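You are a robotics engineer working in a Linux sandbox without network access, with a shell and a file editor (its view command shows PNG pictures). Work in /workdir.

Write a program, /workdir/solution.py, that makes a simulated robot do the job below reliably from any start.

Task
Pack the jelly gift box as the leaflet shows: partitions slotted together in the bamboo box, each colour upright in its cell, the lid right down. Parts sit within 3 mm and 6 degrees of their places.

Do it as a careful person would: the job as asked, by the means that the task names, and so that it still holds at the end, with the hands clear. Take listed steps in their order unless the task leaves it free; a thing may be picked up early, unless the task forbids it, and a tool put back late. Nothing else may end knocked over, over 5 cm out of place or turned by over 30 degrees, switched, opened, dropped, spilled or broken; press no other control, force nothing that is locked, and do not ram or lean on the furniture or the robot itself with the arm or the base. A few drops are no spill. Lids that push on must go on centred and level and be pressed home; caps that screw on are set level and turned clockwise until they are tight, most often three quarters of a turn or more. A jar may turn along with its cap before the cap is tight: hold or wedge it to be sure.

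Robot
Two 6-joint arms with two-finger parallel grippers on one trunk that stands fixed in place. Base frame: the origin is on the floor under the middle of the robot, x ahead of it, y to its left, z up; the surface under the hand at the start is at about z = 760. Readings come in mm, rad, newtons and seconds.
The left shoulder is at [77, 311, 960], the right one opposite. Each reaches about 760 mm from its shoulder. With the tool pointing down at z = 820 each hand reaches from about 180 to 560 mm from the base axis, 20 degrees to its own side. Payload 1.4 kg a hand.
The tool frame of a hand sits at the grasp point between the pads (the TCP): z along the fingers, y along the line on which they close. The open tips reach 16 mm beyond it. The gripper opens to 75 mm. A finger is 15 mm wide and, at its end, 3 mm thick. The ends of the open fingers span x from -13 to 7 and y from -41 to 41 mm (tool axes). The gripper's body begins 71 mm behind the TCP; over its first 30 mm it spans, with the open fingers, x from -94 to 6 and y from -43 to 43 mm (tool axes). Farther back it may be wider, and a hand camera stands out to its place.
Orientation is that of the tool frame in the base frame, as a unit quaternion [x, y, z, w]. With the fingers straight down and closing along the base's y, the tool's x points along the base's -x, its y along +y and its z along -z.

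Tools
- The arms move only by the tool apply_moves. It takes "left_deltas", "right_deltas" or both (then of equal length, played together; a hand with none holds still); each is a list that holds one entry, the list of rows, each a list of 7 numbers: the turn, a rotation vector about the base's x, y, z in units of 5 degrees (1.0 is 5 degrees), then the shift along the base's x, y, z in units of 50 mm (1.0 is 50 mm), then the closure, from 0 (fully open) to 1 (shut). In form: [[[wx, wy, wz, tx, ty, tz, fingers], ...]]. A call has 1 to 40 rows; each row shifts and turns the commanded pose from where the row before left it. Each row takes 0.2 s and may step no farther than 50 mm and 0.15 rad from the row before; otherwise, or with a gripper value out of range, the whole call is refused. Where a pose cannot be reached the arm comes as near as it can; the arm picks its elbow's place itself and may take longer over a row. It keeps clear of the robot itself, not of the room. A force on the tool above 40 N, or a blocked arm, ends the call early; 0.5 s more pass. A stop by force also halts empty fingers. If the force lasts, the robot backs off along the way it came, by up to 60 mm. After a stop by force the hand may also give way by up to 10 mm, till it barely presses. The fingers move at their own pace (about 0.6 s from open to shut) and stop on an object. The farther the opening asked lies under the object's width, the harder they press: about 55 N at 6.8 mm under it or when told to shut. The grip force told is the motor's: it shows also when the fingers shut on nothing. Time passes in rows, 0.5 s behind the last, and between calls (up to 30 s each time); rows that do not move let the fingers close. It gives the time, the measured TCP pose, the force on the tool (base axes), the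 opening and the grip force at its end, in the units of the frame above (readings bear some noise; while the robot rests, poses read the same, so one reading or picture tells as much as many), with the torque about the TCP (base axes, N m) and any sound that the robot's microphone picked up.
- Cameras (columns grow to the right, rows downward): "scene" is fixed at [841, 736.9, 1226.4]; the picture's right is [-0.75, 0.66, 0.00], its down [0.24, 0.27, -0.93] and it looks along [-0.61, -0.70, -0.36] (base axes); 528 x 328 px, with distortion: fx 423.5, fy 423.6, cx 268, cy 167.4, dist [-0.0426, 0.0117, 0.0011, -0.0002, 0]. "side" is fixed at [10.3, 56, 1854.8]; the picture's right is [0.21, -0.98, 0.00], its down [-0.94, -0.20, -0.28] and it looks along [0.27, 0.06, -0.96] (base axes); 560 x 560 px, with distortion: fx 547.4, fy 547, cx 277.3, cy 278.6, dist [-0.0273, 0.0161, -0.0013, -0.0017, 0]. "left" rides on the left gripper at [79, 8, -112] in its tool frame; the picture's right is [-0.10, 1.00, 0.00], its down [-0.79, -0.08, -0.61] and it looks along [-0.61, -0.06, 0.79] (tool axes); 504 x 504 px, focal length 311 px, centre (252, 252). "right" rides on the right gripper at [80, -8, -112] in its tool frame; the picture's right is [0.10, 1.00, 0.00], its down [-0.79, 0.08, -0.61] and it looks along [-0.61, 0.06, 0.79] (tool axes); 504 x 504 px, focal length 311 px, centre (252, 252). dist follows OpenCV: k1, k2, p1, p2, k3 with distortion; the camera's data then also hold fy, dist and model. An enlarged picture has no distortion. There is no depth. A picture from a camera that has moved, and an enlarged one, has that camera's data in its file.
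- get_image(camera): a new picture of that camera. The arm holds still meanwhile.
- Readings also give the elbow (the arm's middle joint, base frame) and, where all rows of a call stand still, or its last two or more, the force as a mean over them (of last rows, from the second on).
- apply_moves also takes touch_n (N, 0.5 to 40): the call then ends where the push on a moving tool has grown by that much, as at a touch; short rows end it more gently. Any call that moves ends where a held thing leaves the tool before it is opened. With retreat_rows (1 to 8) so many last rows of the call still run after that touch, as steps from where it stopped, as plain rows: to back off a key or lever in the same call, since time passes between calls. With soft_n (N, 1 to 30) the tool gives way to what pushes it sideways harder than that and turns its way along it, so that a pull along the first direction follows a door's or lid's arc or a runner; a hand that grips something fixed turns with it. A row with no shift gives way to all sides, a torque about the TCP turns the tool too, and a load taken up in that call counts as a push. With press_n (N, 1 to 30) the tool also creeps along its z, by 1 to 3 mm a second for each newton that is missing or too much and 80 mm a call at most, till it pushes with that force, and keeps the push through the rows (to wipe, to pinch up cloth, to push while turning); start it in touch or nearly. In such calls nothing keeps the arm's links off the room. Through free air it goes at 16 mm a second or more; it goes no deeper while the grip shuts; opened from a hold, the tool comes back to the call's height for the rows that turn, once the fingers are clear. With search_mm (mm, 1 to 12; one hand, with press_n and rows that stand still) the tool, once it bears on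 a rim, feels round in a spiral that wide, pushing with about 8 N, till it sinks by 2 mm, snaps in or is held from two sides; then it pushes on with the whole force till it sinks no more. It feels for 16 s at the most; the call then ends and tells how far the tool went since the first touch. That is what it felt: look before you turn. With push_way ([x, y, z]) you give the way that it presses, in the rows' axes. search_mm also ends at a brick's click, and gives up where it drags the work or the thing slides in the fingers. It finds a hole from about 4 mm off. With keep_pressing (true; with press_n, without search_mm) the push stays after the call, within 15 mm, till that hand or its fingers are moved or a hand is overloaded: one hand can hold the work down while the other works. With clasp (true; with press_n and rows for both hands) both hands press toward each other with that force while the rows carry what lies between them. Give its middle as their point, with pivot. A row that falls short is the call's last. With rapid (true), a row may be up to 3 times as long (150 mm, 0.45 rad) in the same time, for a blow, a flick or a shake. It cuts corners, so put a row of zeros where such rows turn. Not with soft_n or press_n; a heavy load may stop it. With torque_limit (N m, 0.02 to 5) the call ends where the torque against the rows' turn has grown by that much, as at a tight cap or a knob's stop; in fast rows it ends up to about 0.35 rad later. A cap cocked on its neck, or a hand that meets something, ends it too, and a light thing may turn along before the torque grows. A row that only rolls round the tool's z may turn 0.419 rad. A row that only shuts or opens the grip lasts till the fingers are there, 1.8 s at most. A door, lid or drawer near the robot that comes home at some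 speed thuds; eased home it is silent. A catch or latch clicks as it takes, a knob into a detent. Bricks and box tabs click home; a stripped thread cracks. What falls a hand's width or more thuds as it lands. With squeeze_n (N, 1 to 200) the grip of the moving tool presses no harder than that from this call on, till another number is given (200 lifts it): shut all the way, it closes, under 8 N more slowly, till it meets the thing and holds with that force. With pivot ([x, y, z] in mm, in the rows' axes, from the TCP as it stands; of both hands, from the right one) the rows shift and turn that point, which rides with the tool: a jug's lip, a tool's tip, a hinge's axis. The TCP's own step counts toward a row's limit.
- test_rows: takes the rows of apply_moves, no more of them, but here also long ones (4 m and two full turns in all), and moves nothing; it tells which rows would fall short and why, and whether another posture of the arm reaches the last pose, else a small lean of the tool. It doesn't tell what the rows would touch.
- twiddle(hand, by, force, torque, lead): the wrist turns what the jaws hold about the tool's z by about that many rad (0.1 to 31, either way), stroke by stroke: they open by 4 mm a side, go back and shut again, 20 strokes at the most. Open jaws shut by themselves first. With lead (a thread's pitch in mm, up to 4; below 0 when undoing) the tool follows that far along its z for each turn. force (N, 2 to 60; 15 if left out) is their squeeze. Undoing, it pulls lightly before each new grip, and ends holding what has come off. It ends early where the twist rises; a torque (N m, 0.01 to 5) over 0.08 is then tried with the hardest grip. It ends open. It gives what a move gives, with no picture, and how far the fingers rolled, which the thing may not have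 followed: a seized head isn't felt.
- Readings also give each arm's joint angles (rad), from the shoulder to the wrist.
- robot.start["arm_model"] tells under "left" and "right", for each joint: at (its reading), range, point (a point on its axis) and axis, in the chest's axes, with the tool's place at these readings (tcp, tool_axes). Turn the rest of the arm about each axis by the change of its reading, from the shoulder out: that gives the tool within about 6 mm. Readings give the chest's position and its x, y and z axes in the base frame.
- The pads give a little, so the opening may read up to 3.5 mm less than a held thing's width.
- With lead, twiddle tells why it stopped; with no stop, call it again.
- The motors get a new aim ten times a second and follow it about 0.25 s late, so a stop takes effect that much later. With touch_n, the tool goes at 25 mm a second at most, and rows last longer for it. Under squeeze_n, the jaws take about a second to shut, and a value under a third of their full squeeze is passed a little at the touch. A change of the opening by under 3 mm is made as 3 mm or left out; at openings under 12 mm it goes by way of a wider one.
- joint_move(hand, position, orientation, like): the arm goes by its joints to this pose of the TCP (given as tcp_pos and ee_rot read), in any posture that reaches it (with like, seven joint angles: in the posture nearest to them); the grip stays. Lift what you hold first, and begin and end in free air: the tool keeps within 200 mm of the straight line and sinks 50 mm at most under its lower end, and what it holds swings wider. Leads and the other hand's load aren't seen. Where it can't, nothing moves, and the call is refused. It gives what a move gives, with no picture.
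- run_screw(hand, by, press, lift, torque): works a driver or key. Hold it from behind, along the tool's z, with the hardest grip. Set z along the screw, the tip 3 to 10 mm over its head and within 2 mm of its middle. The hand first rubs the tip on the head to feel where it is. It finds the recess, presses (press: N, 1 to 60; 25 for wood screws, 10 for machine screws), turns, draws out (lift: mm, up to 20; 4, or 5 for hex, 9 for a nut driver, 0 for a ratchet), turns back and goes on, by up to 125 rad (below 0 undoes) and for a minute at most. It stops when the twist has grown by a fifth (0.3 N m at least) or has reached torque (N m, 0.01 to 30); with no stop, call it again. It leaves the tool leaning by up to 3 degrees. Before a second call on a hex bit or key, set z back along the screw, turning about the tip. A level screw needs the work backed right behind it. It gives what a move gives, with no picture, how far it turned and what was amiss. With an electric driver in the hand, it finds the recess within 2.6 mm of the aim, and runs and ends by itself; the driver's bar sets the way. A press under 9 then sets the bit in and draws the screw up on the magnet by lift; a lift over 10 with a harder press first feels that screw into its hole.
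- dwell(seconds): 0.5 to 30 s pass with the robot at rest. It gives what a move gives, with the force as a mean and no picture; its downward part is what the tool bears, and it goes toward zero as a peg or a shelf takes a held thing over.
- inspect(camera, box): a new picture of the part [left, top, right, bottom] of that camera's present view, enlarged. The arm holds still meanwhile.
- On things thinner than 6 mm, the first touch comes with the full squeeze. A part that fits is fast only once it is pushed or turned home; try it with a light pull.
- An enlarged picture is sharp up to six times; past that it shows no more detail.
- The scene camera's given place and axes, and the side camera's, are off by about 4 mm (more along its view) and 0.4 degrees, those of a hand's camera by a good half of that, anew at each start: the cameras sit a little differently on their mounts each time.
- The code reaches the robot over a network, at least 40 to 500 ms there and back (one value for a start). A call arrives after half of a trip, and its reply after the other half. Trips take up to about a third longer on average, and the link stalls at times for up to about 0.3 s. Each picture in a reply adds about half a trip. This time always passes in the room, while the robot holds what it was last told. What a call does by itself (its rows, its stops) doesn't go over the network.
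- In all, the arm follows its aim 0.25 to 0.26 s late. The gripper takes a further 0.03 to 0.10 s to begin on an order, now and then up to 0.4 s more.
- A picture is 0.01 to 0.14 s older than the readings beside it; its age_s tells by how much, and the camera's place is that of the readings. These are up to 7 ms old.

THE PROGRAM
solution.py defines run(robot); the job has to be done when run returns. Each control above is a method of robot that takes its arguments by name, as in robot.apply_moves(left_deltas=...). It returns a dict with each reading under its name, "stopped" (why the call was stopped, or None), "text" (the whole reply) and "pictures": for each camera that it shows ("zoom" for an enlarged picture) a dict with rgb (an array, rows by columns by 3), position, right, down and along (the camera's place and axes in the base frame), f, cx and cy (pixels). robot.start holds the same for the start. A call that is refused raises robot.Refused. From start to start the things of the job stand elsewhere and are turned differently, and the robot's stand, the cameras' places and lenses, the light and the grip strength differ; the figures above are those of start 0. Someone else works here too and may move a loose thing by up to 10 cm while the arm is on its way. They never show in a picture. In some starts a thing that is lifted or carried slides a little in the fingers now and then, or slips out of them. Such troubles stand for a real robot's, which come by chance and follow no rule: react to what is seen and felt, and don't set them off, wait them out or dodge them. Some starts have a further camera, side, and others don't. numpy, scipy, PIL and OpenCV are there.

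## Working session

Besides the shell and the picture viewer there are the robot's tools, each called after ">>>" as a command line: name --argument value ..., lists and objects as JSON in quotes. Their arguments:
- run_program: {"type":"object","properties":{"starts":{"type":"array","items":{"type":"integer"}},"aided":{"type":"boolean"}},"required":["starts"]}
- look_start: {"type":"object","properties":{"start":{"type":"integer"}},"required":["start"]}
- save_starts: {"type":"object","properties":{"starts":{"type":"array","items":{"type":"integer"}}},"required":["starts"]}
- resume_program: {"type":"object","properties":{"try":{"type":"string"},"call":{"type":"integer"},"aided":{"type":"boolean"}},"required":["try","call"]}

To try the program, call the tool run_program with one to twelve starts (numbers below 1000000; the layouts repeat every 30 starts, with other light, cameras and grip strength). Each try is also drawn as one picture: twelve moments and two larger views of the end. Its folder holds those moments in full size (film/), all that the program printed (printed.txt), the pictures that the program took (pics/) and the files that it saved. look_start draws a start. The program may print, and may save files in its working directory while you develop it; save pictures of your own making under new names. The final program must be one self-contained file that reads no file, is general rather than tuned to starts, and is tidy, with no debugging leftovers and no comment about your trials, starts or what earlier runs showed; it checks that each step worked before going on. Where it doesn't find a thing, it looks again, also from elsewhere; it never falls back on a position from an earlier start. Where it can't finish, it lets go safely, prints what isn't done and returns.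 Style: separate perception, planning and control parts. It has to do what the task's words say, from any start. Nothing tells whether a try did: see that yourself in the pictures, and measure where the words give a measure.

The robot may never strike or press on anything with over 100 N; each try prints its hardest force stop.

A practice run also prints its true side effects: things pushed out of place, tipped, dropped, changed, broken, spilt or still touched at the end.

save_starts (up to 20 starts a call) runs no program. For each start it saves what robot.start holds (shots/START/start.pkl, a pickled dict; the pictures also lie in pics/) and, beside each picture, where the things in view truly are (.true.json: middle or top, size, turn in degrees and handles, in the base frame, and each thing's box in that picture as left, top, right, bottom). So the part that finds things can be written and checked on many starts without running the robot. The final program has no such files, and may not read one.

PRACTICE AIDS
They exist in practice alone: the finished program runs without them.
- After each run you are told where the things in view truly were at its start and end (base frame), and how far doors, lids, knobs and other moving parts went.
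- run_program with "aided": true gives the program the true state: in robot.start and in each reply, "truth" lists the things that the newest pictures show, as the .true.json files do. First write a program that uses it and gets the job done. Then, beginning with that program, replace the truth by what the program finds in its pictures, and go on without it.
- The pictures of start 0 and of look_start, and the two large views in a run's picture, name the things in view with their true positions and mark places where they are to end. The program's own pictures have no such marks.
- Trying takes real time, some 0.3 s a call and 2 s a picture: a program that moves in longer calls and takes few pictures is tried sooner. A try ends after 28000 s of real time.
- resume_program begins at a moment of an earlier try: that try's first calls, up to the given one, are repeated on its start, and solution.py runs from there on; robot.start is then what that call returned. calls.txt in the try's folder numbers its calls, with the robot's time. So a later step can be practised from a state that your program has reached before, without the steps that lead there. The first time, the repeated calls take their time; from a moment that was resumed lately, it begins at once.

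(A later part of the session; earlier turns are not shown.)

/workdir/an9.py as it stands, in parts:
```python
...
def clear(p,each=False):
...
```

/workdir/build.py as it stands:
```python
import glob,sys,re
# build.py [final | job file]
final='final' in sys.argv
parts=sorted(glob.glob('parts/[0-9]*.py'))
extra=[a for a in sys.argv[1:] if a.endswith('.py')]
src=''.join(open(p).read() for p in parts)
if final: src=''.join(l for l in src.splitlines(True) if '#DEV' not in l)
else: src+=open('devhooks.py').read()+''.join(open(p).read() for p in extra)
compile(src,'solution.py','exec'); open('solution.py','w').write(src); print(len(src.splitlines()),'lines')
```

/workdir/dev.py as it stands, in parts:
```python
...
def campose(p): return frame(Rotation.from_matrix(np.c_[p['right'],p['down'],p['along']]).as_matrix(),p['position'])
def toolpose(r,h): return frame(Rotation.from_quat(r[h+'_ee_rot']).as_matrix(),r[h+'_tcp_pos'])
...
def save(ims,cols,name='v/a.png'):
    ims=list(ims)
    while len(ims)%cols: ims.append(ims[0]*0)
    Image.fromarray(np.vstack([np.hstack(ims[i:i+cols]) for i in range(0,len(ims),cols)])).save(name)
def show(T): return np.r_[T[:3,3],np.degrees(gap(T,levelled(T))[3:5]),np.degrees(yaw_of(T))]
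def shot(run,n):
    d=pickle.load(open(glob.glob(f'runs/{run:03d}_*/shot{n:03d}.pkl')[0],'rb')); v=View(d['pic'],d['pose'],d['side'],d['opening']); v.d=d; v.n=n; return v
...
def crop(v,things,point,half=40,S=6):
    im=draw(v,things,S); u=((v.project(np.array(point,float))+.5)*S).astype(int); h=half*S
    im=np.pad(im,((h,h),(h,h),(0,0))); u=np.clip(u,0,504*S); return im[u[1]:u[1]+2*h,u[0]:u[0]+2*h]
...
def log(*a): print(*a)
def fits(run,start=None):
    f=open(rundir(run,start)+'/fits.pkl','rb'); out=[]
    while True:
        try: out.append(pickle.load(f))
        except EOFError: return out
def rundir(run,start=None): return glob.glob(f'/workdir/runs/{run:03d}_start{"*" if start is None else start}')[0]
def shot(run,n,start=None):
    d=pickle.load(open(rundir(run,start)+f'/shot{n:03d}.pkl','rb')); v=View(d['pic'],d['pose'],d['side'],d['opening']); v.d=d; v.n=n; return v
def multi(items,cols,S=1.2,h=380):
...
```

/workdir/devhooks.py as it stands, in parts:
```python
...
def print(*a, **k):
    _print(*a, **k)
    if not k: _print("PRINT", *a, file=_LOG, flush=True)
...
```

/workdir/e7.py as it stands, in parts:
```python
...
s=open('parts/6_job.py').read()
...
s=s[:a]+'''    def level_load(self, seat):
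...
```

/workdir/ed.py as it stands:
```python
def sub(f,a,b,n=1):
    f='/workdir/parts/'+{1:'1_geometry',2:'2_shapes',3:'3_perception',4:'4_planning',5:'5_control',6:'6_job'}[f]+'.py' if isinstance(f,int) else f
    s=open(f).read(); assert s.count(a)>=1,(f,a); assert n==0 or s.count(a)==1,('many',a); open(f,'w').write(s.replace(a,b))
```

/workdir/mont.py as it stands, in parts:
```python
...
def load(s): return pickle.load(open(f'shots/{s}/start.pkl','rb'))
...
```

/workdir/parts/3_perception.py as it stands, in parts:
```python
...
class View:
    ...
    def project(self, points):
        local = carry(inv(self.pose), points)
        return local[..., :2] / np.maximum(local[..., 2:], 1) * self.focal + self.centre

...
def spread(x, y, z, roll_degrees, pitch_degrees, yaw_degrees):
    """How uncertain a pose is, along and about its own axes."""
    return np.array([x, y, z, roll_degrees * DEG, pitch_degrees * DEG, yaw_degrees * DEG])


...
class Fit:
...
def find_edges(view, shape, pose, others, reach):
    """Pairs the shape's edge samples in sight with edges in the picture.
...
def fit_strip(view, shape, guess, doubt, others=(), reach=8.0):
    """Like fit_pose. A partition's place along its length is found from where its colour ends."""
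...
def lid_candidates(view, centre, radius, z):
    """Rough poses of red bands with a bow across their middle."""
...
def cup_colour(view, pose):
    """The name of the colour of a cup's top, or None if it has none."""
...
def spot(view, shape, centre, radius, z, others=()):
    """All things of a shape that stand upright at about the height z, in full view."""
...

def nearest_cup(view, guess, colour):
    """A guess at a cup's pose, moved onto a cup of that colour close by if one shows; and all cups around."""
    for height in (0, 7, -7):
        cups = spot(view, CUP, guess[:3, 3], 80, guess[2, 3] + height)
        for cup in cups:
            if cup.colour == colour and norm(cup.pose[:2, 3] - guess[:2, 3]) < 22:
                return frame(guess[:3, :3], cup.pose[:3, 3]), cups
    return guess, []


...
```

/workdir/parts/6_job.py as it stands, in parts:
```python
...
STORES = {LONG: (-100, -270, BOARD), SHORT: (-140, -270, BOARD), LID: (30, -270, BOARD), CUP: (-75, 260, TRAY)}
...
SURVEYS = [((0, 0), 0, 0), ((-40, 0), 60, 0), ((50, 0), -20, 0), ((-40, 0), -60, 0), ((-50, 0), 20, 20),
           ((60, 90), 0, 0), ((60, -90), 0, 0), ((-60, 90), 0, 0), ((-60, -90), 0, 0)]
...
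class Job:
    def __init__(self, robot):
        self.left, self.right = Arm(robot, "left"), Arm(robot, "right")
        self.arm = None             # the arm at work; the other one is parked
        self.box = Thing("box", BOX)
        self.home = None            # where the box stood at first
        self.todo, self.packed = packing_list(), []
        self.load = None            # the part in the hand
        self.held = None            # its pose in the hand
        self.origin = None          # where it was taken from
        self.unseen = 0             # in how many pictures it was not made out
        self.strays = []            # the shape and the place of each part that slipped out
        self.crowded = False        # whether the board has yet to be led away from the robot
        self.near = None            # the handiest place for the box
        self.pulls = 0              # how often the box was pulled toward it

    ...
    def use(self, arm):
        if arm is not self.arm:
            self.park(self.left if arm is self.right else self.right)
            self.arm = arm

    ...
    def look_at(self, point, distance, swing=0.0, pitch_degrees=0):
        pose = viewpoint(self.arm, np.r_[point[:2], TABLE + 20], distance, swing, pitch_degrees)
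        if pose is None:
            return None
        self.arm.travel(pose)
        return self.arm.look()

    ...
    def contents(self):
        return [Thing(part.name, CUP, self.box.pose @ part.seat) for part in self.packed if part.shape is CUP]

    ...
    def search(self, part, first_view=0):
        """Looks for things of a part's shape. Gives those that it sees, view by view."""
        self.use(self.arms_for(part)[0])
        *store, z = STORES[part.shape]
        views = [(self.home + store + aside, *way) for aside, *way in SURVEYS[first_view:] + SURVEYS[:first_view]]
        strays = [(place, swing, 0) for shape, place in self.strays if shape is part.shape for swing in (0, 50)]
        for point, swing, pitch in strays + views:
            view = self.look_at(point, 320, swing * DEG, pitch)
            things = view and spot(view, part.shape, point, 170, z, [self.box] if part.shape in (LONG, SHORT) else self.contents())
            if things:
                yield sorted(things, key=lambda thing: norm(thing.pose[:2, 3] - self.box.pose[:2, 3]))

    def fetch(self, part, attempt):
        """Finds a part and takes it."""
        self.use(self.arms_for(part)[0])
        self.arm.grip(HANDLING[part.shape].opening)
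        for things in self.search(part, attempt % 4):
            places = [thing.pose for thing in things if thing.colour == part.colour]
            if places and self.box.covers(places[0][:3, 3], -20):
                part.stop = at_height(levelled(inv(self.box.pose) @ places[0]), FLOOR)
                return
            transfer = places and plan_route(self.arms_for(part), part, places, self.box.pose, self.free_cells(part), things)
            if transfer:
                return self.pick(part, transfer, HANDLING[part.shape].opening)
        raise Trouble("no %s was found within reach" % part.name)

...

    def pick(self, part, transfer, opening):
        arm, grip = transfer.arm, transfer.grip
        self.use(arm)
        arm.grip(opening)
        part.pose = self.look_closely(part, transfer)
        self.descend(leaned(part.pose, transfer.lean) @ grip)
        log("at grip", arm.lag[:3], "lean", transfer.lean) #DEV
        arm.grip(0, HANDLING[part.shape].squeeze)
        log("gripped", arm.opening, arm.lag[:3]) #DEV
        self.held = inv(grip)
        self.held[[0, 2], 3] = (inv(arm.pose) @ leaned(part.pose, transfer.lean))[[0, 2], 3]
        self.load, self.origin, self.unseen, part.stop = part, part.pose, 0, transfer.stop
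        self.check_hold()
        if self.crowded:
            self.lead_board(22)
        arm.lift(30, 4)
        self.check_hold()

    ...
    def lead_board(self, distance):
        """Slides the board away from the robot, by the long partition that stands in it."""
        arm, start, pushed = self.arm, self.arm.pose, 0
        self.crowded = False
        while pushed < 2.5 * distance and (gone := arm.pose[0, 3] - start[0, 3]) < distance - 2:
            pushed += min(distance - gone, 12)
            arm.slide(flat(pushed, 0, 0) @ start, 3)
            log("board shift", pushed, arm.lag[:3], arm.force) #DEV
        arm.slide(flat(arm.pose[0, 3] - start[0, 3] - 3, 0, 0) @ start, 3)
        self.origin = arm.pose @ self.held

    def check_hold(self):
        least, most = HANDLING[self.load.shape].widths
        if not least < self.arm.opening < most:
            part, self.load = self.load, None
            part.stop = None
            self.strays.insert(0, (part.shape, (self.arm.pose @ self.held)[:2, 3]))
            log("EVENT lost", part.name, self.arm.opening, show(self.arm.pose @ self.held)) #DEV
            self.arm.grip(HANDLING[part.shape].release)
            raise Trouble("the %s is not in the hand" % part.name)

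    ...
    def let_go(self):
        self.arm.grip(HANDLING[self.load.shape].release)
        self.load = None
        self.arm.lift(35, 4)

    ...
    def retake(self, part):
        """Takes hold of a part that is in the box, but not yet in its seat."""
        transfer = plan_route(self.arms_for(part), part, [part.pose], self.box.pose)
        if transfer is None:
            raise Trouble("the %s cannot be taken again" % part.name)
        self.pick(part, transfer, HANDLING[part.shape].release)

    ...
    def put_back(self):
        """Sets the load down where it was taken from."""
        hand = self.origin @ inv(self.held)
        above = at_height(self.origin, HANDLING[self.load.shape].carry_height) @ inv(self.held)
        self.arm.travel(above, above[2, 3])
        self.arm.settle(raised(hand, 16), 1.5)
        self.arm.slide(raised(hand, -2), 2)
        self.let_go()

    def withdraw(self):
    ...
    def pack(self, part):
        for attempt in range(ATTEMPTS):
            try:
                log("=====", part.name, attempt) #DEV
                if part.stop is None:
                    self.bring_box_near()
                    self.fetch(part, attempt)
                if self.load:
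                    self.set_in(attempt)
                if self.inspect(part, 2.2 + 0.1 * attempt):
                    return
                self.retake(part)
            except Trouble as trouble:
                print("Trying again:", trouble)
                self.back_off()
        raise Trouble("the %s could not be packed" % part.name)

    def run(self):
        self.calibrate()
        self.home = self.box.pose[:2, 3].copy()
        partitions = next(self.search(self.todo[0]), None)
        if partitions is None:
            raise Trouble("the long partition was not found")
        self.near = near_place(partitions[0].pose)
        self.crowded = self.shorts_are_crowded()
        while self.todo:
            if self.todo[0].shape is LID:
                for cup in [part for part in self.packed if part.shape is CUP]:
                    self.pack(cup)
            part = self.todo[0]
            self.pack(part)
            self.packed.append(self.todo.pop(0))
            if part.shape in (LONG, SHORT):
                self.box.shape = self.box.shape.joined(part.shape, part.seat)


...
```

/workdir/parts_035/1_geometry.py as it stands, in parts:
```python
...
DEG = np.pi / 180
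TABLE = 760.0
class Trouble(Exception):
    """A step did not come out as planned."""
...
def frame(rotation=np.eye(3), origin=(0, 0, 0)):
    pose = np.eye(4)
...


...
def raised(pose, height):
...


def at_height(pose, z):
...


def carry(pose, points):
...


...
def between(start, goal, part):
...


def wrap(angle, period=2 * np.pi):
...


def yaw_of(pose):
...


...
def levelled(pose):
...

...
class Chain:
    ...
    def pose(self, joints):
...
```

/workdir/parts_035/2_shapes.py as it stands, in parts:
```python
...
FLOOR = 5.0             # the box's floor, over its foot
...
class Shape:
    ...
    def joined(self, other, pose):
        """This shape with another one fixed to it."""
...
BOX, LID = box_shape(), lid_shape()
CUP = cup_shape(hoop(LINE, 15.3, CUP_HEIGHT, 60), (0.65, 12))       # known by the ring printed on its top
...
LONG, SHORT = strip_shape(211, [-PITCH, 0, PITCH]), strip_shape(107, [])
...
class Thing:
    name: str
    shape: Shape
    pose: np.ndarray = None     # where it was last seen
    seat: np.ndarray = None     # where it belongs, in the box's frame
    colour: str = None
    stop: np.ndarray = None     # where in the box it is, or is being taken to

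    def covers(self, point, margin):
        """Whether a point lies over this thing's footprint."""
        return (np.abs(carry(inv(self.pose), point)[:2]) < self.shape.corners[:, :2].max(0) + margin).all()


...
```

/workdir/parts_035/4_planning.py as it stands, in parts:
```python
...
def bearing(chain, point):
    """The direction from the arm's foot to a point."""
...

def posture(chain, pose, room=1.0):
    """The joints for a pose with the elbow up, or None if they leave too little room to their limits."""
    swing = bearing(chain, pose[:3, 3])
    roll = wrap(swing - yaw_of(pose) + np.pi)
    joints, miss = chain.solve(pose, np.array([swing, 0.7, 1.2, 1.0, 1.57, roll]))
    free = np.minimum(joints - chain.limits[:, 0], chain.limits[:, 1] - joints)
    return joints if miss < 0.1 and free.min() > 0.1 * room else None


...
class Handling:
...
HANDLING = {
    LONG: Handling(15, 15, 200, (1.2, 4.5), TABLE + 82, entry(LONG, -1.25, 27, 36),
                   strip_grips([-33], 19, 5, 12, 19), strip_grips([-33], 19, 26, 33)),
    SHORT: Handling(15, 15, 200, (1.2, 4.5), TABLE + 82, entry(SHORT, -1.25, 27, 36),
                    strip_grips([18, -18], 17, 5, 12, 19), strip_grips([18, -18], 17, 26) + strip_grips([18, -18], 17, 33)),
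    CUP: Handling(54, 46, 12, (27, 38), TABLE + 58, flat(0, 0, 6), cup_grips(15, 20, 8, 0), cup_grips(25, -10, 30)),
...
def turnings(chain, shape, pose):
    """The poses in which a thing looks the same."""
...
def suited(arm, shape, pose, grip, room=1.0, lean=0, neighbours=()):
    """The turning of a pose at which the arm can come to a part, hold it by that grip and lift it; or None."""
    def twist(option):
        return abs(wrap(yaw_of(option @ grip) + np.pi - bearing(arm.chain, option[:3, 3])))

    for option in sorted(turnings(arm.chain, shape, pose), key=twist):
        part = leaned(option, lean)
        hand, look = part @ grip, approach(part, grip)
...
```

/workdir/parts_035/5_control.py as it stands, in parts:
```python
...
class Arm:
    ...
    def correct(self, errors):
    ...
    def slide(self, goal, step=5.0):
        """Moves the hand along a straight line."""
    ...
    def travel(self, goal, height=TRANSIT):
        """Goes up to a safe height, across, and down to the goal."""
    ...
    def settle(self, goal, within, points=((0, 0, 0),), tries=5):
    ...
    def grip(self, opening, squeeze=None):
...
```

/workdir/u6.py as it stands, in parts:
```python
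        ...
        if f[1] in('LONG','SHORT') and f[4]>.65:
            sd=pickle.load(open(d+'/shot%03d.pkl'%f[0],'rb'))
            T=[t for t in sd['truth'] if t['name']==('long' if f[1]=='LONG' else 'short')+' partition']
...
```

```bash
cd /workdir && grep -n "EVENT unseen\|not seen" -B8 -A6 runs/036_start65/log.txt | cut -c1-170 | head -60; grep -n "EVENT unseen" -B6 -A6 runs/036_start66/log.txt | cut -c1-170 | head -60
```

```text
472-stroke 2.5 [ 1.1 -1.4  3.4 -7.8 -7.8 -4.2]
473-stroke 1.7 [ 0.3 -1.3  1.5 -6.9 -3.5 -0.1]
474-stroke 1.7 [-0.7  1.1 -2.4  5.3  4.6 -0.8]
475-stroke 0.8 [-0.2 -0.6  0.8 -1.3  0.9  2.6]
476-    #106 CUP [431.8 -73.6 768.7  -0.2  -0.2 -45.5] 0.63 24 err [ 8.8 -2.5 -2.3] yaw 92.0 tilt 1 
477-    #106 CUP [432.9 -74.1 770.7  -2.8  -2.9 -45.5] 0.62 23 err [ 8.9 -2.2 -0.3] yaw 92.0 tilt 1 
478-    #106 SHINY_CUP [431.8 -73.6 768.7  -0.2  -0.1 -45.5] 0.53 17 err [ 8.8 -2.5 -2.3] yaw 92.0 tilt 1 
479-    #106 SHINY_CUP [432.  -74.1 768.3   2.    2.  -45.5] 0.78 25 err [ 9.6 -3.8 -2.7] yaw 92.0 tilt 1 
480:PRINT Trying again: the orange cup is not seen in the hand
481-===== orange cup 1
482-    #107 CUP [432.3 -75.5 818.1  -0.5  -0.1 -45.1] 0.66 25 err [ 9.3 -2.3 -0.9] yaw 93.0 tilt 0 
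483-held moved [ 0.  -0.1  0.   0.  -0.  -0. ]
484-    #107 BOX [ 405.4 -100.3  759.2   -0.2   -0.1  -89.7] 0.92 271 err [ 9.4 -1.3 -0.3] yaw -90.0 tilt 0 
485-line up 14.5 [ 1.9 -0.3 53.9 -0.1 -0.2  0. ]
486-stroke 1.5 [ 0.8  1.1 -1.5  2.7  3.6  1.9]
--
494-stroke 1.7 [-0.3 -1.7  1.2  0.5 -1.5  3.2]
495-stroke 1.4 [ 1.2  0.9  1.2 -1.6  1.1 -2. ]
496-stroke 1.2 [ 0.7 -0.7  0.4 -2.9 -2.9 -4.3]
497-stroke 0.4 [-0.2  0.2 -0.8 -1.6  3.3  1.4]
498-    #109 CUP [430.4 -74.8 769.2   0.1  -0.4 -45.1] 0.61 23 err [ 8.2 -2.9 -1.8] yaw 93.0 tilt 1 
499-    #109 CUP [431.3 -75.4 771.   -2.3  -2.9 -45.1] 0.58 22 err [ 8.3 -2.6 -0.1] yaw 93.0 tilt 1 
500-    #109 SHINY_CUP [431.8 -75.3 769.2   0.1  -0.4 -45.1] 0.58 18 err [ 9.6 -3.3 -1.8] yaw 93.0 tilt 1 
501-    #109 SHINY_CUP [431.3 -75.  769.6   1.2   0.9 -45.1] 0.66 21 err [ 9.6 -3.4 -1.4] yaw 93.0 tilt 1 
502:EVENT unseen
503-held moved [-0. -0.  0.  0.  0.  0.]
504-    #109 BOX [ 404.  -100.7  757.3    0.    -0.2  -89.7] 0.86 261 err [ 7.9 -1.7 -2.2] yaw -90.0 tilt 0 
505-line up 0.6 [ 0.6  0.2  6.8  0.2 -0.   0. ]
506-lowered [-0.3  1.1 -4.4  0.2  5.7  2.5] [ 2.9 -1.   4.2]
507-    #110 BOX [ 403.9 -101.2  758.2   -0.1   -0.3  -89.8] 0.89 275 err [ 7.8 -2.2 -1.3] yaw -90.0 tilt 0 
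508-    #110 CUP [430.6 -75.9 763.2  -0.   -0.6 -45.2] 0.66 25 err [ 8.4 -2.9 -1.8] yaw 93.0 tilt 1 
119-held moved [ 0.  0. -0.  0.  0.  0.]
120-    #40 BOX [419.   51.6 761.9   0.3   0.7 -90.3] 0.98 222 err [-4.9 -0.5  2.4] yaw -91.0 tilt 0 
121-line up 1.2 [-1.6  0.6 33.8 -0.1  4.8  0.2]
122-stroke 0.6 [-0.4 -0.1  0.1 -2.4  3.8  2.3]
123-    #41 SHORT [418.7 103.5 798.8   0.5   5.4  -0.3] 1.00 0 err [-5.2  0.4  2.8] yaw 179.0 tilt 5 ['0.78']
124-    #41 SHORT [418.5 103.5 798.9   0.5   5.4  -0.3] 1.00 0 err [-5.5  0.4  2.8] yaw 179.0 tilt 5 ['0.78']
125:EVENT unseen
126-held moved [-0.  0.  0.  0.  0. -0.]
127-    #41 BOX [418.6  51.9 761.9   0.3   0.6 -90.2] 0.97 216 err [-5.2 -0.2  2.4] yaw -91.0 tilt 0 
128-line up 1.0 [-0.3 -0.2 31.6  0.2  4.8 -0. ]
129-lowered [ 0.5  0.3 -0.2 -2.3  0.8  2.9] [ 1.  -2.   1.8]
130-lowered [ 1.1  0.4 -1.2 -0.7 -5.8  1. ] [-5.7 -6.3  0.3]
131-lowered [ 1.   0.3  2.5 -1.4 -5.8  3.4] [ 4.3  7.6 -0.6]
```

```bash
cd /workdir && python - <<'E'
from dev import *
ims=[]
for run,st,n in ((36,65,153),(36,65,155),(36,65,156),(31,15,158)):
    v=shot(run,n,st); f=[f for f in fits(run,st) if f[0]==n and f[1]=='LID'][-1]
    ims.append(crop(v,[],carry(f[2],(0,0,56)),70,4))
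save(ims,2)
E
grep -h -A12 "gripped 19.[5-9]" runs/0{29,32,34,35}_*/log.txt | grep "held moved\|gripped\|LID" | cut -c1-130
```

```text
gripped 19.6 [-0.9 -0.   3.3]
    #155 LID [379.1  73.2 816.9  -0.5   0.1  92.8] 0.74 56 err [-3.8 14.5 -0.6] yaw 90.0 tilt 1 
held moved [ 0.1 -0.5  0.1 -0.5 -0.1  0. ]
    #156 LID [378.9  76.7 795.5   0.2   0.4  92.6] 0.72 55 err [-3.9 14.6 -1. ] yaw 90.0 tilt 0 
held moved [ 0.1  0.1 -0.1 -0.1 -0.  -0.1]
gripped 19.8 [-0.4 -0.2  3.2]
    #126 LID [388.7   1.4 815.6  -0.9   0.6  89.8] 0.71 54 err [ 6.1  0.9 -1.9] yaw 90.0 tilt 2 
held moved [-0.1  0.1 -0.4 -0.2  0.3 -0.1]
    #127 LID [388.    5.3 794.4   0.4  -0.   90. ] 0.72 55 err [ 6.   1.1 -2.1] yaw 90.0 tilt 0 
held moved [-0.1 -0.  -0.   0.   0.2  0.1]
gripped 19.6 [-0.5 -0.3  0.6]
    #151 LID [383.2  74.1 815.3  -0.1   0.3  92.1] 0.68 52 err [-3.6 14.2 -1.2] yaw 90.0 tilt 0 
held moved [ 0.4  0.6 -0.3 -0.2  0.   0.1]
    #152 LID [382.9  79.1 795.3   0.    0.1  92.5] 0.68 52 err [-4.1 14.1 -1.2] yaw 90.0 tilt 0 
held moved [-0.   0.1  0.   0.  -0.  -0. ]
```

View /workdir/v/a.png

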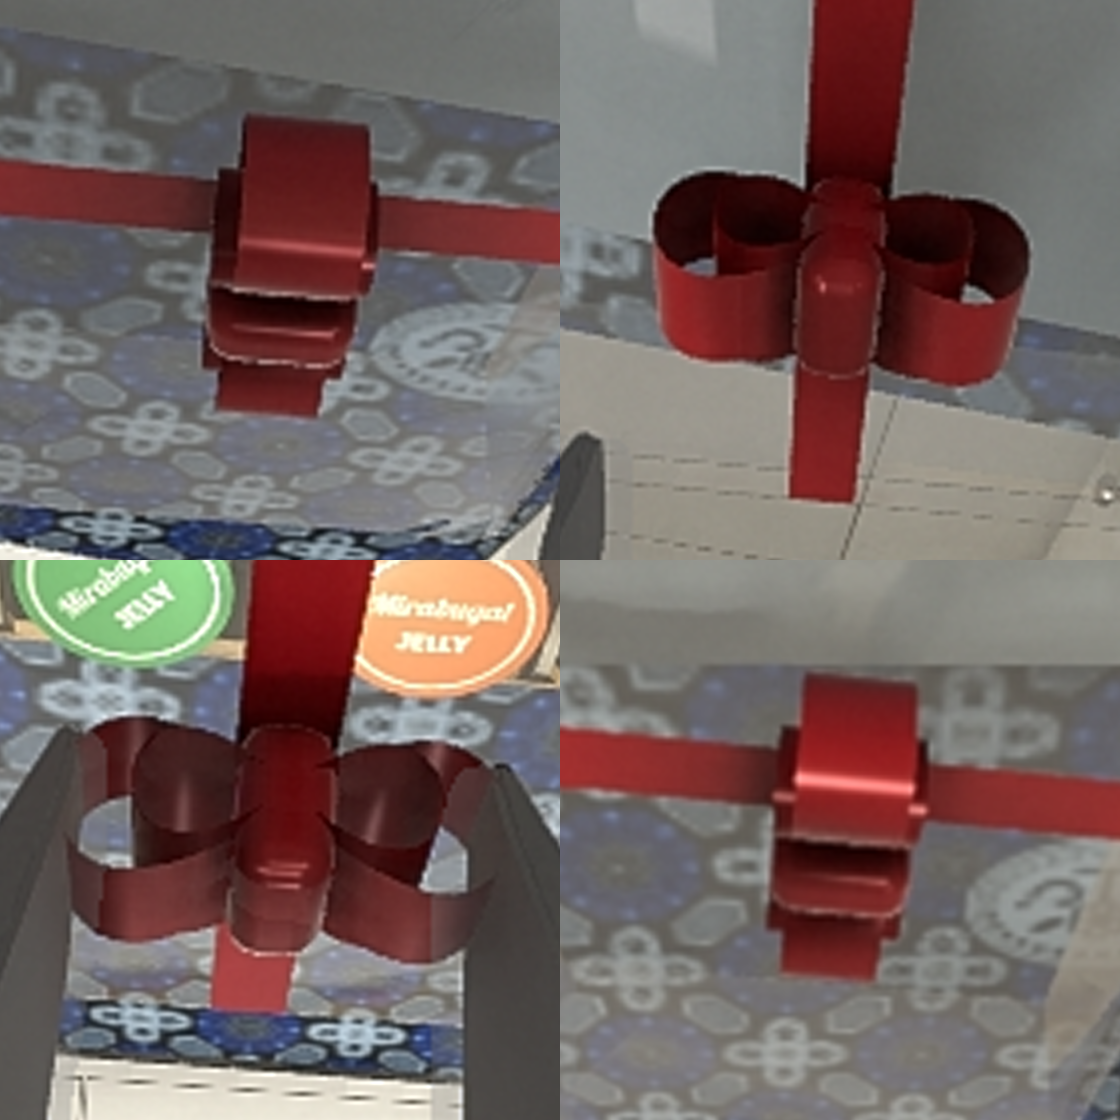

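```bash
cd /workdir && ls runs/036_start70 | grep -v shot; tail -42 runs/036_start70/calls.txt | cut -c1-150; ls shots | head -30; ls *.py
```

```text
calls.txt
film
film.png
fits.pkl
log.txt
pics
printed.txt
solution.py
434 858.2 s apply_moves
435 858.3 s get_image
436 861.5 s apply_moves
437 861.5 s get_image
438 863.7 s apply_moves
439 863.7 s get_image
440 866.5 s apply_moves
441 866.5 s get_image
442 868.7 s apply_moves
443 868.8 s get_image
444 871.0 s apply_moves
445 871.0 s get_image
446 873.2 s apply_moves
447 873.2 s get_image
448 875.4 s apply_moves
449 875.5 s get_image
450 879.3 s apply_moves
451 880.7 s apply_moves
452 884.8 s apply_moves
453 884.9 s get_image
454 886.9 s apply_moves
455 889.8 s apply_moves
456 889.8 s get_image
457 892.3 s apply_moves
458 894.0 s apply_moves
459 896.6 s apply_moves
460 898.8 s apply_moves
461 903.8 s apply_moves
462 907.4 s apply_moves
463 907.5 s get_image
464 910.0 s apply_moves
465 912.4 s apply_moves
466 914.8 s apply_moves
467 917.3 s apply_moves
468 917.3 s get_image
469 921.9 s apply_moves
470 923.5 s apply_moves
471 925.9 s apply_moves
472 925.9 s test_rows
473 928.1 s apply_moves
474 928.2 s get_image
475 932.6 s apply_moves
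0
1
10
11
12
13
14
15
16
17
18
19
2
3
4
5
6
7
8
9
an1.py
an2.py
an3.py
an4.py
an5.py
an6.py
an7.py
an8.py
an9.py
arm0.py
build.py
dev.py
devhooks.py
e1.py
e2.py
e3.py
e5.py
e6.py
e7.py
e8.py
ed.py
exp2.py
exp3.py
exp4.py
g1.py
g2.py
g3.py
kin.py
m.py
mont.py
p1.py
p2.py
p3.py
reach.py
rep.py
s1.py
s2.py
s3.py
s4.py
s5.py
s6.py
s7.py
sh.py
solution.py
t1.py
t2.py
t3.py
t4.py
t5.py
t6.py
t7.py
u1.py
u10.py
u2.py
u3.py
u4.py
u5.py
u6.py
u7.py
u8.py
u9.py
vis0.py
x1.py
```

```bash
cd /workdir && cat > mkresume.py <<'E'
# mkresume.py RUN START "section header" [hook.py]: builds a program that goes on from the start of that step
from dev import *
import re,subprocess
run,st,sec=int(sys.argv[1]),int(sys.argv[2]),sys.argv[3]
d=rundir(run,st); L=open(d+'/log.txt').read(); before=L[:L.index('===== '+sec)]
n=max(map(int,re.findall(r'#(\d+) ',before)))
S=[pickle.load(open(d+'/shot%03d.pkl'%i,'rb')) for i in range(n+1)]
err={s['side']:s['errors'].tolist() for s in S}
box=[f for f in fits(run,st) if f[0]<=n and f[1]=='BOX' and f[4]>.6][-1][2]
home=np.array(re.search(r'calibrated \d+ \d+ \[(.*?)\]',L).group(1).split(),float)[:2]
calls=[l.split() for l in open(d+'/calls.txt')]; call=[int(c[0]) for c in calls if c[-1]=='get_image'][n]
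s0=pickle.load(open('shots/%d/start.pkl'%(st%30),'rb'))
mount={h:(inv(toolpose(s0,h))@campose(s0['pictures'][h])).tolist() for h in('left','right')}
name=sec.rsplit(' ',1)[0]; done=sum(1 for l in before.splitlines() if l.startswith('=====') and l.endswith(' 0'))
src=f'''
_init=Job.__init__
def _run(self):
    for arm in (self.left,self.right):
        arm.correct(np.array({err!r}[arm.side])); arm.closure=1-arm.opening/75
    self.arm=getattr(self,{S[-1]['side']!r}); self.box.pose=np.array({box.tolist()!r}); self.home=np.array({home.tolist()!r}); self.near=self.box.pose
    for i in range(min({done},12)):
        part=self.todo.pop(0); part.stop=part.seat; self.packed.append(part)
        if part.shape in (LONG, SHORT): self.box.shape = self.box.shape.joined(part.shape, part.seat)
    self.pack(self.todo[0])
Job.run=_run
_real=run
def run(robot):
    robot.start["arm_model"]={s0['arm_model']!r}
    robot.start["chest position"]={list(s0['chest position'])!r}
    pics={{}}
    for h in ("left","right"):
        T=frame(Rotation.from_quat(robot.start[h+"_ee_rot"]).as_matrix(),robot.start[h+"_tcp_pos"])@np.array({mount!r}[h])
        pics[h]=dict(right=T[:3,0],down=T[:3,1],along=T[:3,2],position=T[:3,3])
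    pics={{h:robot.get_image(camera=h)["pictures"][h] for h in pics}}
    robot.start["pictures"]=pics
    _real(robot)
'''
open('/tmp/resume.py','w').write(src)
subprocess.run(['python','build.py','/tmp/resume.py']+sys.argv[4:]); print('try',d.split('/')[-1],'call',call)
E
cat > drop.py <<'E'

SHARE=0.7
_carry=Job.carry_over; _n=[]
def _drop(self):
    if not _n:
        _n.append(1); arm,part=self.arm,self.load; h=HANDLING[part.shape]
        seat=suited(arm,part.shape,self.box.pose@part.stop,inv(self.held),room=0.35)
        above=at_height(seat@h.hover,h.carry_height)@inv(self.held)
        arm.travel(between(at_height(arm.pose,above[2,3]),above,SHARE),above[2,3])
        arm.grip(h.release); self.robot_wait=arm.robot.dwell(seconds=1); arm.grip(h.release)
        raise Trouble("test: let go on purpose")
    return _carry(self)
Job.carry_over=_drop
E
python - <<'E'
from ed import sub
sub(3,"max(fit.ends) > 0.8:            #","max(fit.ends) > 0.7:            #")
E
python mkresume.py 36 70 "lid 0" drop.py
```

```text
1668 lines
try 036_start70 call 449
```

>>> resume_program --try "036_start70" --call 449 --aided true

```text
start 70: the program ran to its end; ended at 1135 s after 128 calls; force stops 0; side effects: none; picture: runs/037_start70/film.png
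truly, at the start (base frame, mm): bamboo box middle [508.0, -11.0, 773.0], turned -88.0 degrees; jelly cup middle [359.0, 337.0, 783.0], turned -91.0 degrees; jelly cup middle [358.0, 270.0, 783.0], turned -51.0 degrees; jelly cup middle [356.0, 203.0, 783.0], turned -11.0 degrees; jelly cup middle [426.0, 336.0, 783.0], turned 29.0 degrees; jelly cup middle [423.0, 202.0, 783.0], turned 109.0 degrees; jelly cup middle [493.0, 335.0, 783.0], turned 149.0 degrees; jelly cup middle [492.0, 268.0, 783.0], turned -171.0 degrees; jelly cup middle [490.0, 201.0, 783.0], turned -131.0 degrees; long partition middle [432.0, -270.0, 777.0], turned -91.0 degrees; short partition middle [330.0, -267.0, 777.0], turned -91.0 degrees; short partition middle [364.0, -268.0, 777.0], turned -91.0 degrees; short partition middle [398.0, -269.0, 777.0], turned -91.0 degrees; clear lid middle [537.0, -272.0, 799.0], turned -91.0 degrees; blue jelly cup middle [425.0, 269.0, 783.0], turned 69.0 degrees; jelly tray middle [425.0, 269.0, 766.0], turned -91.0 degrees
truly, at the end (base frame, mm): bamboo box middle [391.0, 2.0, 773.0], turned -92.0 degrees; jelly cup middle [421.0, 29.0, 784.0], turned -138.0 degrees; jelly cup middle [420.0, 80.0, 784.0], turned -78.0 degrees; jelly cup middle [415.0, -76.0, 784.0], turned -39.0 degrees; jelly cup middle [366.0, 29.0, 784.0], turned -20.0 degrees; jelly cup middle [364.0, -22.0, 784.0], turned 76.0 degrees; jelly cup middle [367.0, 81.0, 784.0], turned 107.0 degrees; jelly cup middle [419.0, -24.0, 784.0], turned 147.0 degrees; jelly cup middle [362.0, -75.0, 784.0], turned -170.0 degrees; long partition middle [392.0, 2.0, 776.0], turned -92.0 degrees; short partition middle [390.0, -51.0, 776.0], turned 178.0 degrees; short partition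 middle [391.0, 2.0, 776.0], turned 178.0 degrees; short partition middle [393.0, 54.0, 776.0], turned 178.0 degrees; clear lid middle [460.0, -74.0, 817.0], turned -101.0 degrees; blue jelly cup middle [425.0, 269.0, 783.0], turned 69.0 degrees; jelly tray middle [425.0, 269.0, 766.0], turned -91.0 degrees
Trying again: test: let go on purpose
While backing off: the lid is not in the hand
Trying again: the lid is not where it was
Trying again: the lid is not where it was
Trying again: the lid is not where it was
Trying again: the lid is not where it was
Trying again: the lid is not where it was
Trying again: no lid was found within reach
Trying again: no lid was found within reach
Stopped: the lid could not be packed
Not packed: lid
```

```bash
cd /workdir && cut -c1-150 runs/037_start70/log.txt | head -40; python - <<'E'
from dev import *
multi([(37,70,n) for n in (2,3,4,5,6,7)],3,1.0,400)
E
```

```text
===== lid 0
    #0 LID [ 539.2 -261.5  763.7   -0.2    0.9  -89.7] 0.91 71 err [ 2.7 10.7 -1.8] yaw -91.0 tilt 0 
    #1 LID [ 539.  -260.8  763.7   -0.3    0.3  -89.8] 1.00 74 err [ 2.2 11.4 -1.8] yaw -91.0 tilt 0 
stroke 0.7 [-0.   0.7 -0.2 -2.9  3.2 -3.9]
at grip [ 0.1 -0.6  1.2] lean 0
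gripped 46.7 [ 1.7 -0.6  5.5]
PRINT Trying again: test: let go on purpose
EVENT lost lid 69.7 [432.5 -69.4 847.2  -0.    0.2 -90.2]
PRINT While backing off: the lid is not in the hand
===== lid 1
    #3 LID [ 460.4  -50.6  765.9   -0.2   -0.4 -113.6] 0.61 48 err [  0.2  23.5 -17.7] yaw -101.0 tilt 18 
    #4 LID [ 459.6  -50.7  765.5   -0.2   -0.3 -113.6] 0.17 14 err [ -0.6  23.4 -18. ] yaw -101.0 tilt 18 
    #5 LID [ 460.3  -50.4  765.7   -0.3   -0.4 -113.5] 0.21 16 err [  0.1  23.7 -17.8] yaw -101.0 tilt 18 
PRINT Trying again: the lid is not where it was
===== lid 2
    #8 LID [ 460.1  -50.6  765.5   -0.3   -0.3 -113.9] 0.16 13 err [ -0.1  23.6 -18. ] yaw -101.0 tilt 18 
    #9 LID [ 460.5  -49.9  765.7   -0.6   -0.3 -113.8] 0.21 16 err [  0.4  24.4 -17.8] yaw -101.0 tilt 18 
PRINT Trying again: the lid is not where it was
===== lid 3
    #11 LID [ 460.7  -50.8  765.9   -0.2   -0.4 -113.8] 0.65 51 err [  0.5  23.3 -17.6] yaw -101.0 tilt 18 
    #12 LID [ 459.9  -50.5  765.5   -0.2   -0.3 -113.7] 0.18 15 err [ -0.3  23.6 -18. ] yaw -101.0 tilt 18 
    #13 LID [ 460.2  -50.   765.6   -0.4   -0.3 -113.6] 0.26 20 err [  0.   24.2 -17.9] yaw -101.0 tilt 18 
PRINT Trying again: the lid is not where it was
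===== lid 4
    #16 LID [ 459.8  -50.8  765.3   -0.3   -0.4 -113.7] 0.17 14 err [ -0.4  23.4 -18.2] yaw -101.0 tilt 18 
    #17 LID [ 460.5  -50.1  765.5   -0.5   -0.4 -113.7] 0.22 17 err [  0.3  24.1 -18. ] yaw -101.0 tilt 18 
PRINT Trying again: the lid is not where it was
===== lid 5
    #20 LID [ 459.7  -50.8  765.4   -0.4   -0.3 -113.7] 0.18 15 err [ -0.5  23.4 -18.1] yaw -101.0 tilt 18 
    #21 LID [ 460.3  -50.1  765.6   -0.6   -0.3 -113.6] 0.21 16 err [  0.1  24.3 -17.9] yaw -101.0 tilt 18 
PRINT Trying again: the lid is not where it was
===== lid 6
PRINT Trying again: no lid was found within reach
===== lid 7
PRINT Trying again: no lid was found within reach
PRINT Stopped: the lid could not be packed
PRINT Not packed: lid
```

View /workdir/v/a.png

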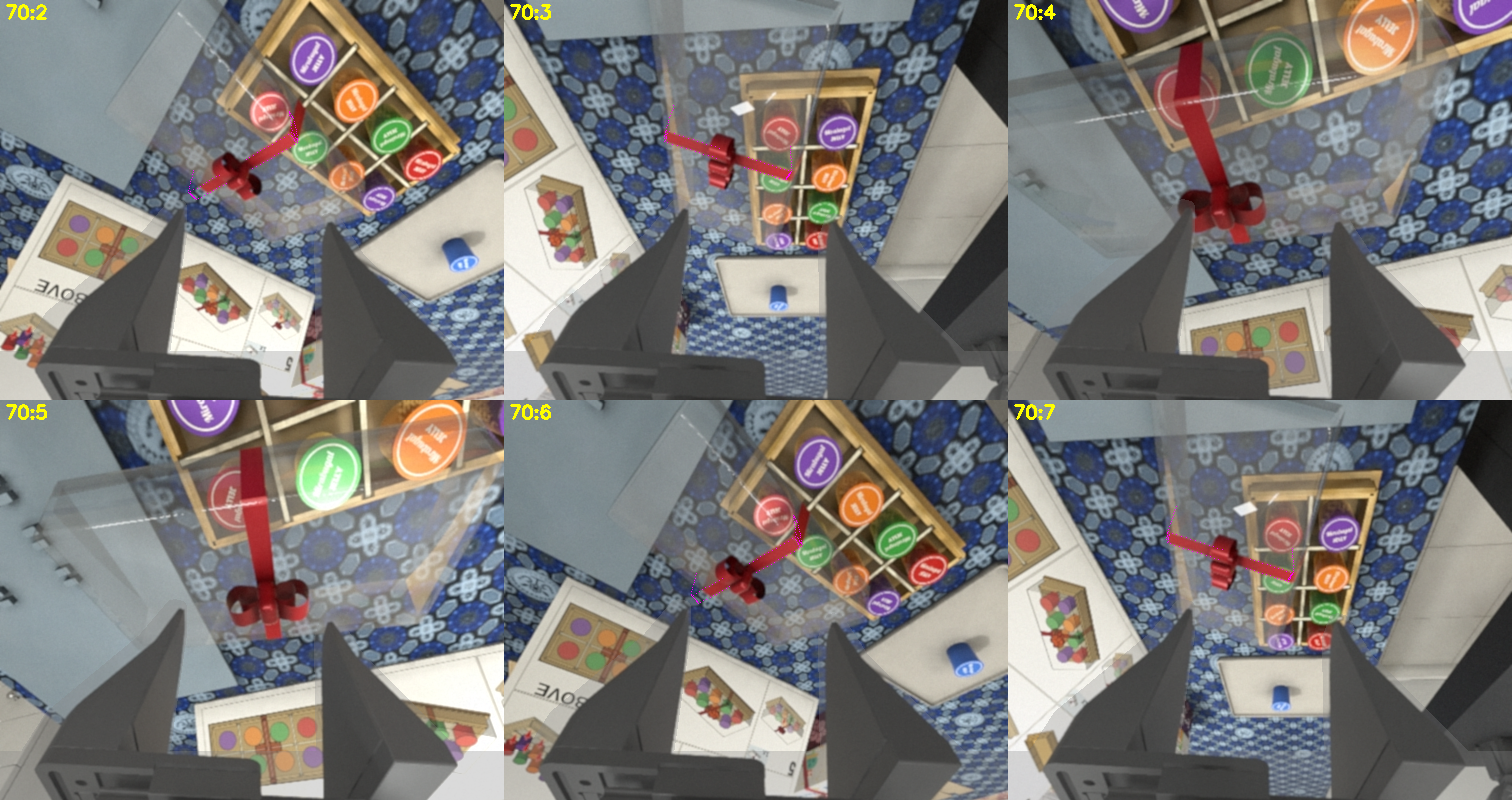

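```bash
cd /workdir && cp -r parts parts_036 && python - <<'E'
from ed import sub
sub(3,'''def fit_pose(view, shape, guess, doubt, others=(), reach=8.0, start=None):
    """Moves a shape, held to a guess by the given doubt, onto its edges in the picture."""
    pose = guess if start is None else start
    for reach in [reach / 2 ** i for i in range(6) if reach / 2 ** i > 2.4] + [2.0, 2.0]:
        points, pixels, normals, weights = find_edges(view, shape, pose, others, reach)
        if len(points) < 8:
            return Fit(guess, 1.0, 0)
        for step in range(5):
            seen_as = inv(view.pose) @ pose
            local = carry(seen_as, points)
            misses = ((view.project(carry(pose, points)) - pixels) * normals).sum(1)
            pull = np.c_[normals, -(normals * local[:, :2]).sum(1) / local[:, 2]] * view.focal / local[:, 2:]
            pull = pull @ seen_as[:3, :3]
            slope = np.c_[pull, np.cross(points, pull)]
            trust''','''def edge_misses(view, pose, points, pixels, normals):
    """For each edge sample: how far it misses its pixel, and how that changes with the pose."""
    seen_as = inv(view.pose) @ pose
    local = carry(seen_as, points)
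    pull = np.c_[normals, -(normals * local[:, :2]).sum(1) / local[:, 2]] * view.focal / local[:, 2:]
    pull = pull @ seen_as[:3, :3]
    return np.c_[((view.project(carry(pose, points)) - pixels) * normals).sum(1), pull, np.cross(points, pull)]


def fit_pose(views, shape, guess, doubt, others=(), reach=8.0, start=None):
    """Moves a shape, held to a guess by the given doubt, onto its edges in the pictures."""
    pose = guess if start is None else start
    for reach in [reach / 2 ** i for i in range(6) if reach / 2 ** i > 2.4] + [2.0, 2.0]:
        edges = [find_edges(view, shape, pose, others, reach) for view in views]
        weights = np.concatenate([found[3] for found in edges])
        if len(weights) < 8:
            return Fit(guess, 1.0, 0)
        for step in range(5):
            rows = np.vstack([edge_misses(view, pose, *found[:3]) for view, found in zip(views, edges)])
            misses, slope = rows[:, 0], rows[:, 1:]
            trust''')
sub(3,"pose = fit_pose(view, shape, guess, across","pose = fit_pose([view], shape, guess, across")
sub(3,"fit = fit_pose(view, shape, guess @ shift","fit = fit_pose([view], shape, guess @ shift")
sub(3,'''    fit = (fit_strip if shape in (LONG, SHORT) and doubt[0] > 1 else fit_pose)(view, shape, guess, doubt, others, reach)
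''','''    if shape in (LONG, SHORT) and doubt[0] > 1:
        fit = fit_strip(view, shape, guess, doubt, others, reach)
    else:
        fit = fit_pose([view], shape, guess, doubt, others, reach)
''')
E
cat > u11.py <<'E'
from dev import *
views=[shot(37,n,70) for n in (2,3)]
c=np.array([432.5,-69.4])
print([t for t in views[0].d['truth'] if 'lid' in t['name']])
t=time.time()
for z in (TABLE,TABLE+20,TABLE+40):
    for v in views:
        for g in lid_candidates(v,c,80,z):
            for reach in (24,40):
                f=fit_pose(views,LID,g,spread(10,10,15,15,15,10),reach=reach); print(z,v.n,show(g),show(f.pose),'%.2f'%f.support,f.count)
print(time.time()-t)
E
python u11.py
```

```text
[{'name': 'clear lid', 'centre': [460.0, -74.0, 817.0], 'size': [228.0, 124.0, 67.0], 'yaw': -101.0, 'tilt': 18, 'foot_top_z': [766.0, 868.0]}]
760.0 2 [ 478.5  -57.4  760.     0.     0.  -111. ] [449.22 -59.09 780.12   2.83  17.17 -99.89] 0.78 110
760.0 2 [ 478.5  -57.4  760.     0.     0.  -111. ] [449.13 -59.12 780.22   2.84  17.2  -99.87] 0.77 109
760.0 3 [ 468.5  -49.4  760.     0.     0.  -114. ] [448.7  -59.44 780.57   2.52  17.35 -99.69] 0.78 110
760.0 3 [ 468.5  -49.4  760.     0.     0.  -114. ] [448.87 -59.22 780.39   2.74  17.38 -99.74] 0.78 110
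780.0 2 [ 466.5  -63.4  780.     0.     0.  -111. ] [448.41 -59.81 781.03   2.34  17.38 -99.64] 0.79 111
780.0 2 [ 466.5  -63.4  780.     0.     0.  -111. ] [448.37 -59.82 781.11   2.37  17.37 -99.65] 0.79 112
780.0 3 [ 464.5  -63.4  780.     0.     0.  -114. ] [448.33 -59.88 781.13   2.3   17.39 -99.62] 0.79 111
780.0 3 [ 464.5  -63.4  780.     0.     0.  -114. ] [448.39 -59.86 781.09   2.3   17.33 -99.67] 0.79 111
800.0 2 [ 456.5  -71.4  800.     0.     0.  -111. ] [447.88 -60.37 781.77   2.05  17.44 -99.55] 0.81 114
800.0 2 [ 456.5  -71.4  800.     0.     0.  -111. ] [447.89 -60.41 781.71   1.92  17.43 -99.53] 0.79 111
800.0 3 [ 460.5  -77.4  800.     0.     0.  -114. ] [448.02 -60.34 781.58   1.97  17.37 -99.59] 0.78 110
800.0 3 [ 460.5  -77.4  800.     0.     0.  -114. ] [447.99 -60.33 781.61   2.02  17.45 -99.54] 0.79 112
4.8411335945129395
```

```bash
cd /workdir && python - <<'E'
from ed import sub
sub(2,'''    stop: np.ndarray = None     # where in the box it is, or is being taken to
''','''    stop: np.ndarray = None     # where in the box it is, or is being taken to
    origin: np.ndarray = None   # where it was first taken from
''')
sub(3,'''def nearest_cup(view''','''def spot_fallen(views, shape, centre, others):
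    """All cups or lids near a point, also if they lean or lie on top of something."""
    candidates, reach = (cup_candidates, 8) if shape is CUP else (lid_candidates, 24)
    guesses = [guess for height in (4, 17, 30, 43) for view in views
               for guess in candidates(view, centre, 70, TABLE + height)]
    fits = [fit_pose(views, shape, guess, spread(10, 10, 15, 15, 15, 10), reach=reach) for guess in guesses]
    found = []
    for fit in sorted(fits, key=lambda fit: -fit.count):
        apart = all(norm(fit.pose[:3, 3] - other.pose[:3, 3]) > 22 for other in found + others)
        if apart and fit.support > 0.65 and fit.count > 70:
            colours = [cup_colour(view, fit.pose) for view in views if shape is CUP]
            found.append(Thing("", shape, fit.pose, colour=next(filter(None, colours), None)))
    return found


def nearest_cup(view''')
sub(6,'''        self.origin = None          # where it was taken from
''','')
sub(6,'''        self.strays = []            # the shape and the place of each part that slipped out
''','''        self.strays = {CUP: [], LID: []}    # the places where such things slipped out
''')
sub(6,'''        *store, z = STORES[part.shape]
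        views = [(self.home + store + aside, *way) for aside, *way in SURVEYS[first_view:] + SURVEYS[:first_view]]
        strays = [(place, swing, 0) for shape, place in self.strays if shape is part.shape for swing in (0, 50)]
        for point, swing, pitch in strays + views:
            view = self.look_at(point, 320, swing * DEG, pitch)
            things = view and spot(view, part.shape, point, 170, z, [self.box] if part.shape in (LONG, SHORT) else self.contents())
            if things:
''','''        for point in self.strays.get(part.shape, []):
            views = [self.look_at(point, 300, (swing + 15 * first_view) * DEG) for swing in (-40, 30)]
            things = all(views) and spot_fallen(views, part.shape, point, self.contents())
            log("fallen", [(t.colour, show(t.pose)) for t in things or []]) #DEV
            if things:
                yield things
        *store, z = STORES[part.shape]
        for aside, swing, pitch in SURVEYS[first_view:] + SURVEYS[:first_view]:
            point = self.home + store + aside
            view = self.look_at(point, 320, swing * DEG, pitch)
            things = view and spot(view, part.shape, point, 170, z, [self.box])
            if things:
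''')
sub(6,'''            if places and self.box.covers(places[0][:3, 3], -20):
                part.stop = at_height(levelled(inv(self.box.pose) @ places[0]), FLOOR)
                return
''','')
sub(6,'''                return self.pick(part, transfer, HANDLING[part.shape].opening)
''','''                return self.pick(part, transfer)
''')
sub(6,'''    def pick(self, part, transfer, opening):
        arm, grip = transfer.arm, transfer.grip
        self.use(arm)
        arm.grip(opening)
''','''    def pick(self, part, transfer):
        arm, grip, handling = transfer.arm, transfer.grip, HANDLING[part.shape]
        self.use(arm)
        arm.grip(handling.release if self.box.covers(transfer.start[:3, 3], 0) else handling.opening)
''')
sub(6,'''        arm.grip(0, HANDLING[part.shape].squeeze)
        log("gripped"''','''        arm.grip(0, handling.squeeze)
        log("gripped"''')
sub(6,'''        self.load, self.origin, self.unseen, part.stop = part, part.pose, 0, transfer.stop
        self.check_hold()
        if self.crowded:
            self.lead_board(22)
''','''        self.load, self.unseen, part.stop = part, 0, transfer.stop
        self.check_hold()
        if self.crowded:
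            self.lead_board(22)
        if part.origin is None:
            part.origin = levelled(arm.pose @ self.held)
''')
sub(6,'''        self.origin = arm.pose @ self.held

''','''
''')
sub(6,'''            self.strays.insert(0, (part.shape, (self.arm.pose @ self.held)[:2, 3]))
''','''            if part.shape in self.strays:
                self.strays[part.shape].insert(0, (self.arm.pose @ self.held)[:2, 3])
''')
sub(6,"self.pick(part, transfer, HANDLING[part.shape].release)","self.pick(part, transfer)")
sub(6,'''        """Sets the load down where it was taken from."""
        hand = self.origin @ inv(self.held)
        above = at_height(self.origin, HANDLING[self.load.shape].carry_height) @ inv(self.held)
        self.arm.travel(above, above[2, 3])
        self.arm.settle(raised(hand, 16), 1.5)
        self.arm.slide(raised(hand, -2), 2)
        self.let_go()
''','''        """Sets the load down where it was first taken from."""
        arm, part, grip = self.arm, self.load, inv(self.held)
        place = min(turnings(arm.chain, part.shape, part.origin), key=lambda option: twist(arm.chain, option @ grip))
        above = at_height(place, HANDLING[part.shape].carry_height) @ grip
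        arm.travel(above, above[2, 3])
        arm.settle(raised(place, 16) @ grip, 1.5)
        arm.slide(raised(place, -2) @ grip, 2)
        part.stop = None
        self.let_go()
''')
sub(4,'''    def twist(option):
        return abs(wrap(yaw_of(option @ grip) + np.pi - bearing(arm.chain, option[:3, 3])))

    for option in sorted(turnings(arm.chain, shape, pose), key=twist):
''','''    for option in sorted(turnings(arm.chain, shape, pose), key=lambda option: twist(arm.chain, option @ grip)):
''')
sub(4,'''def posture(chain''','''def twist(chain, hand):
    """How far a hand's pose is turned from the arm's own direction."""
    return abs(wrap(yaw_of(hand) + np.pi - bearing(chain, hand[:3, 3])))


def posture(chain''')
sub(6,'''                    self.fetch(part, attempt)
                if self.load:
''','''                    self.fetch(part, attempt)
                if part.shape is LID and self.strays[LID]:      # its fall may have shifted the cups
                    self.strays[LID].clear()
                    self.put_back()
                    self.check_cups()
                    continue
                if self.load:
''')
sub(6,'''                for cup in [part for part in self.packed if part.shape is CUP]:
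                    self.pack(cup)
''','''                self.check_cups()
''')
sub(6,'''    def run(self):
''','''    def check_cups(self):
        for part in self.packed:
            if part.shape is CUP:
                self.pack(part)

    def run(self):
''')
E
python mkresume.py 36 70 "lid 0" drop.py
```

```text
1709 lines
try 036_start70 call 449
```

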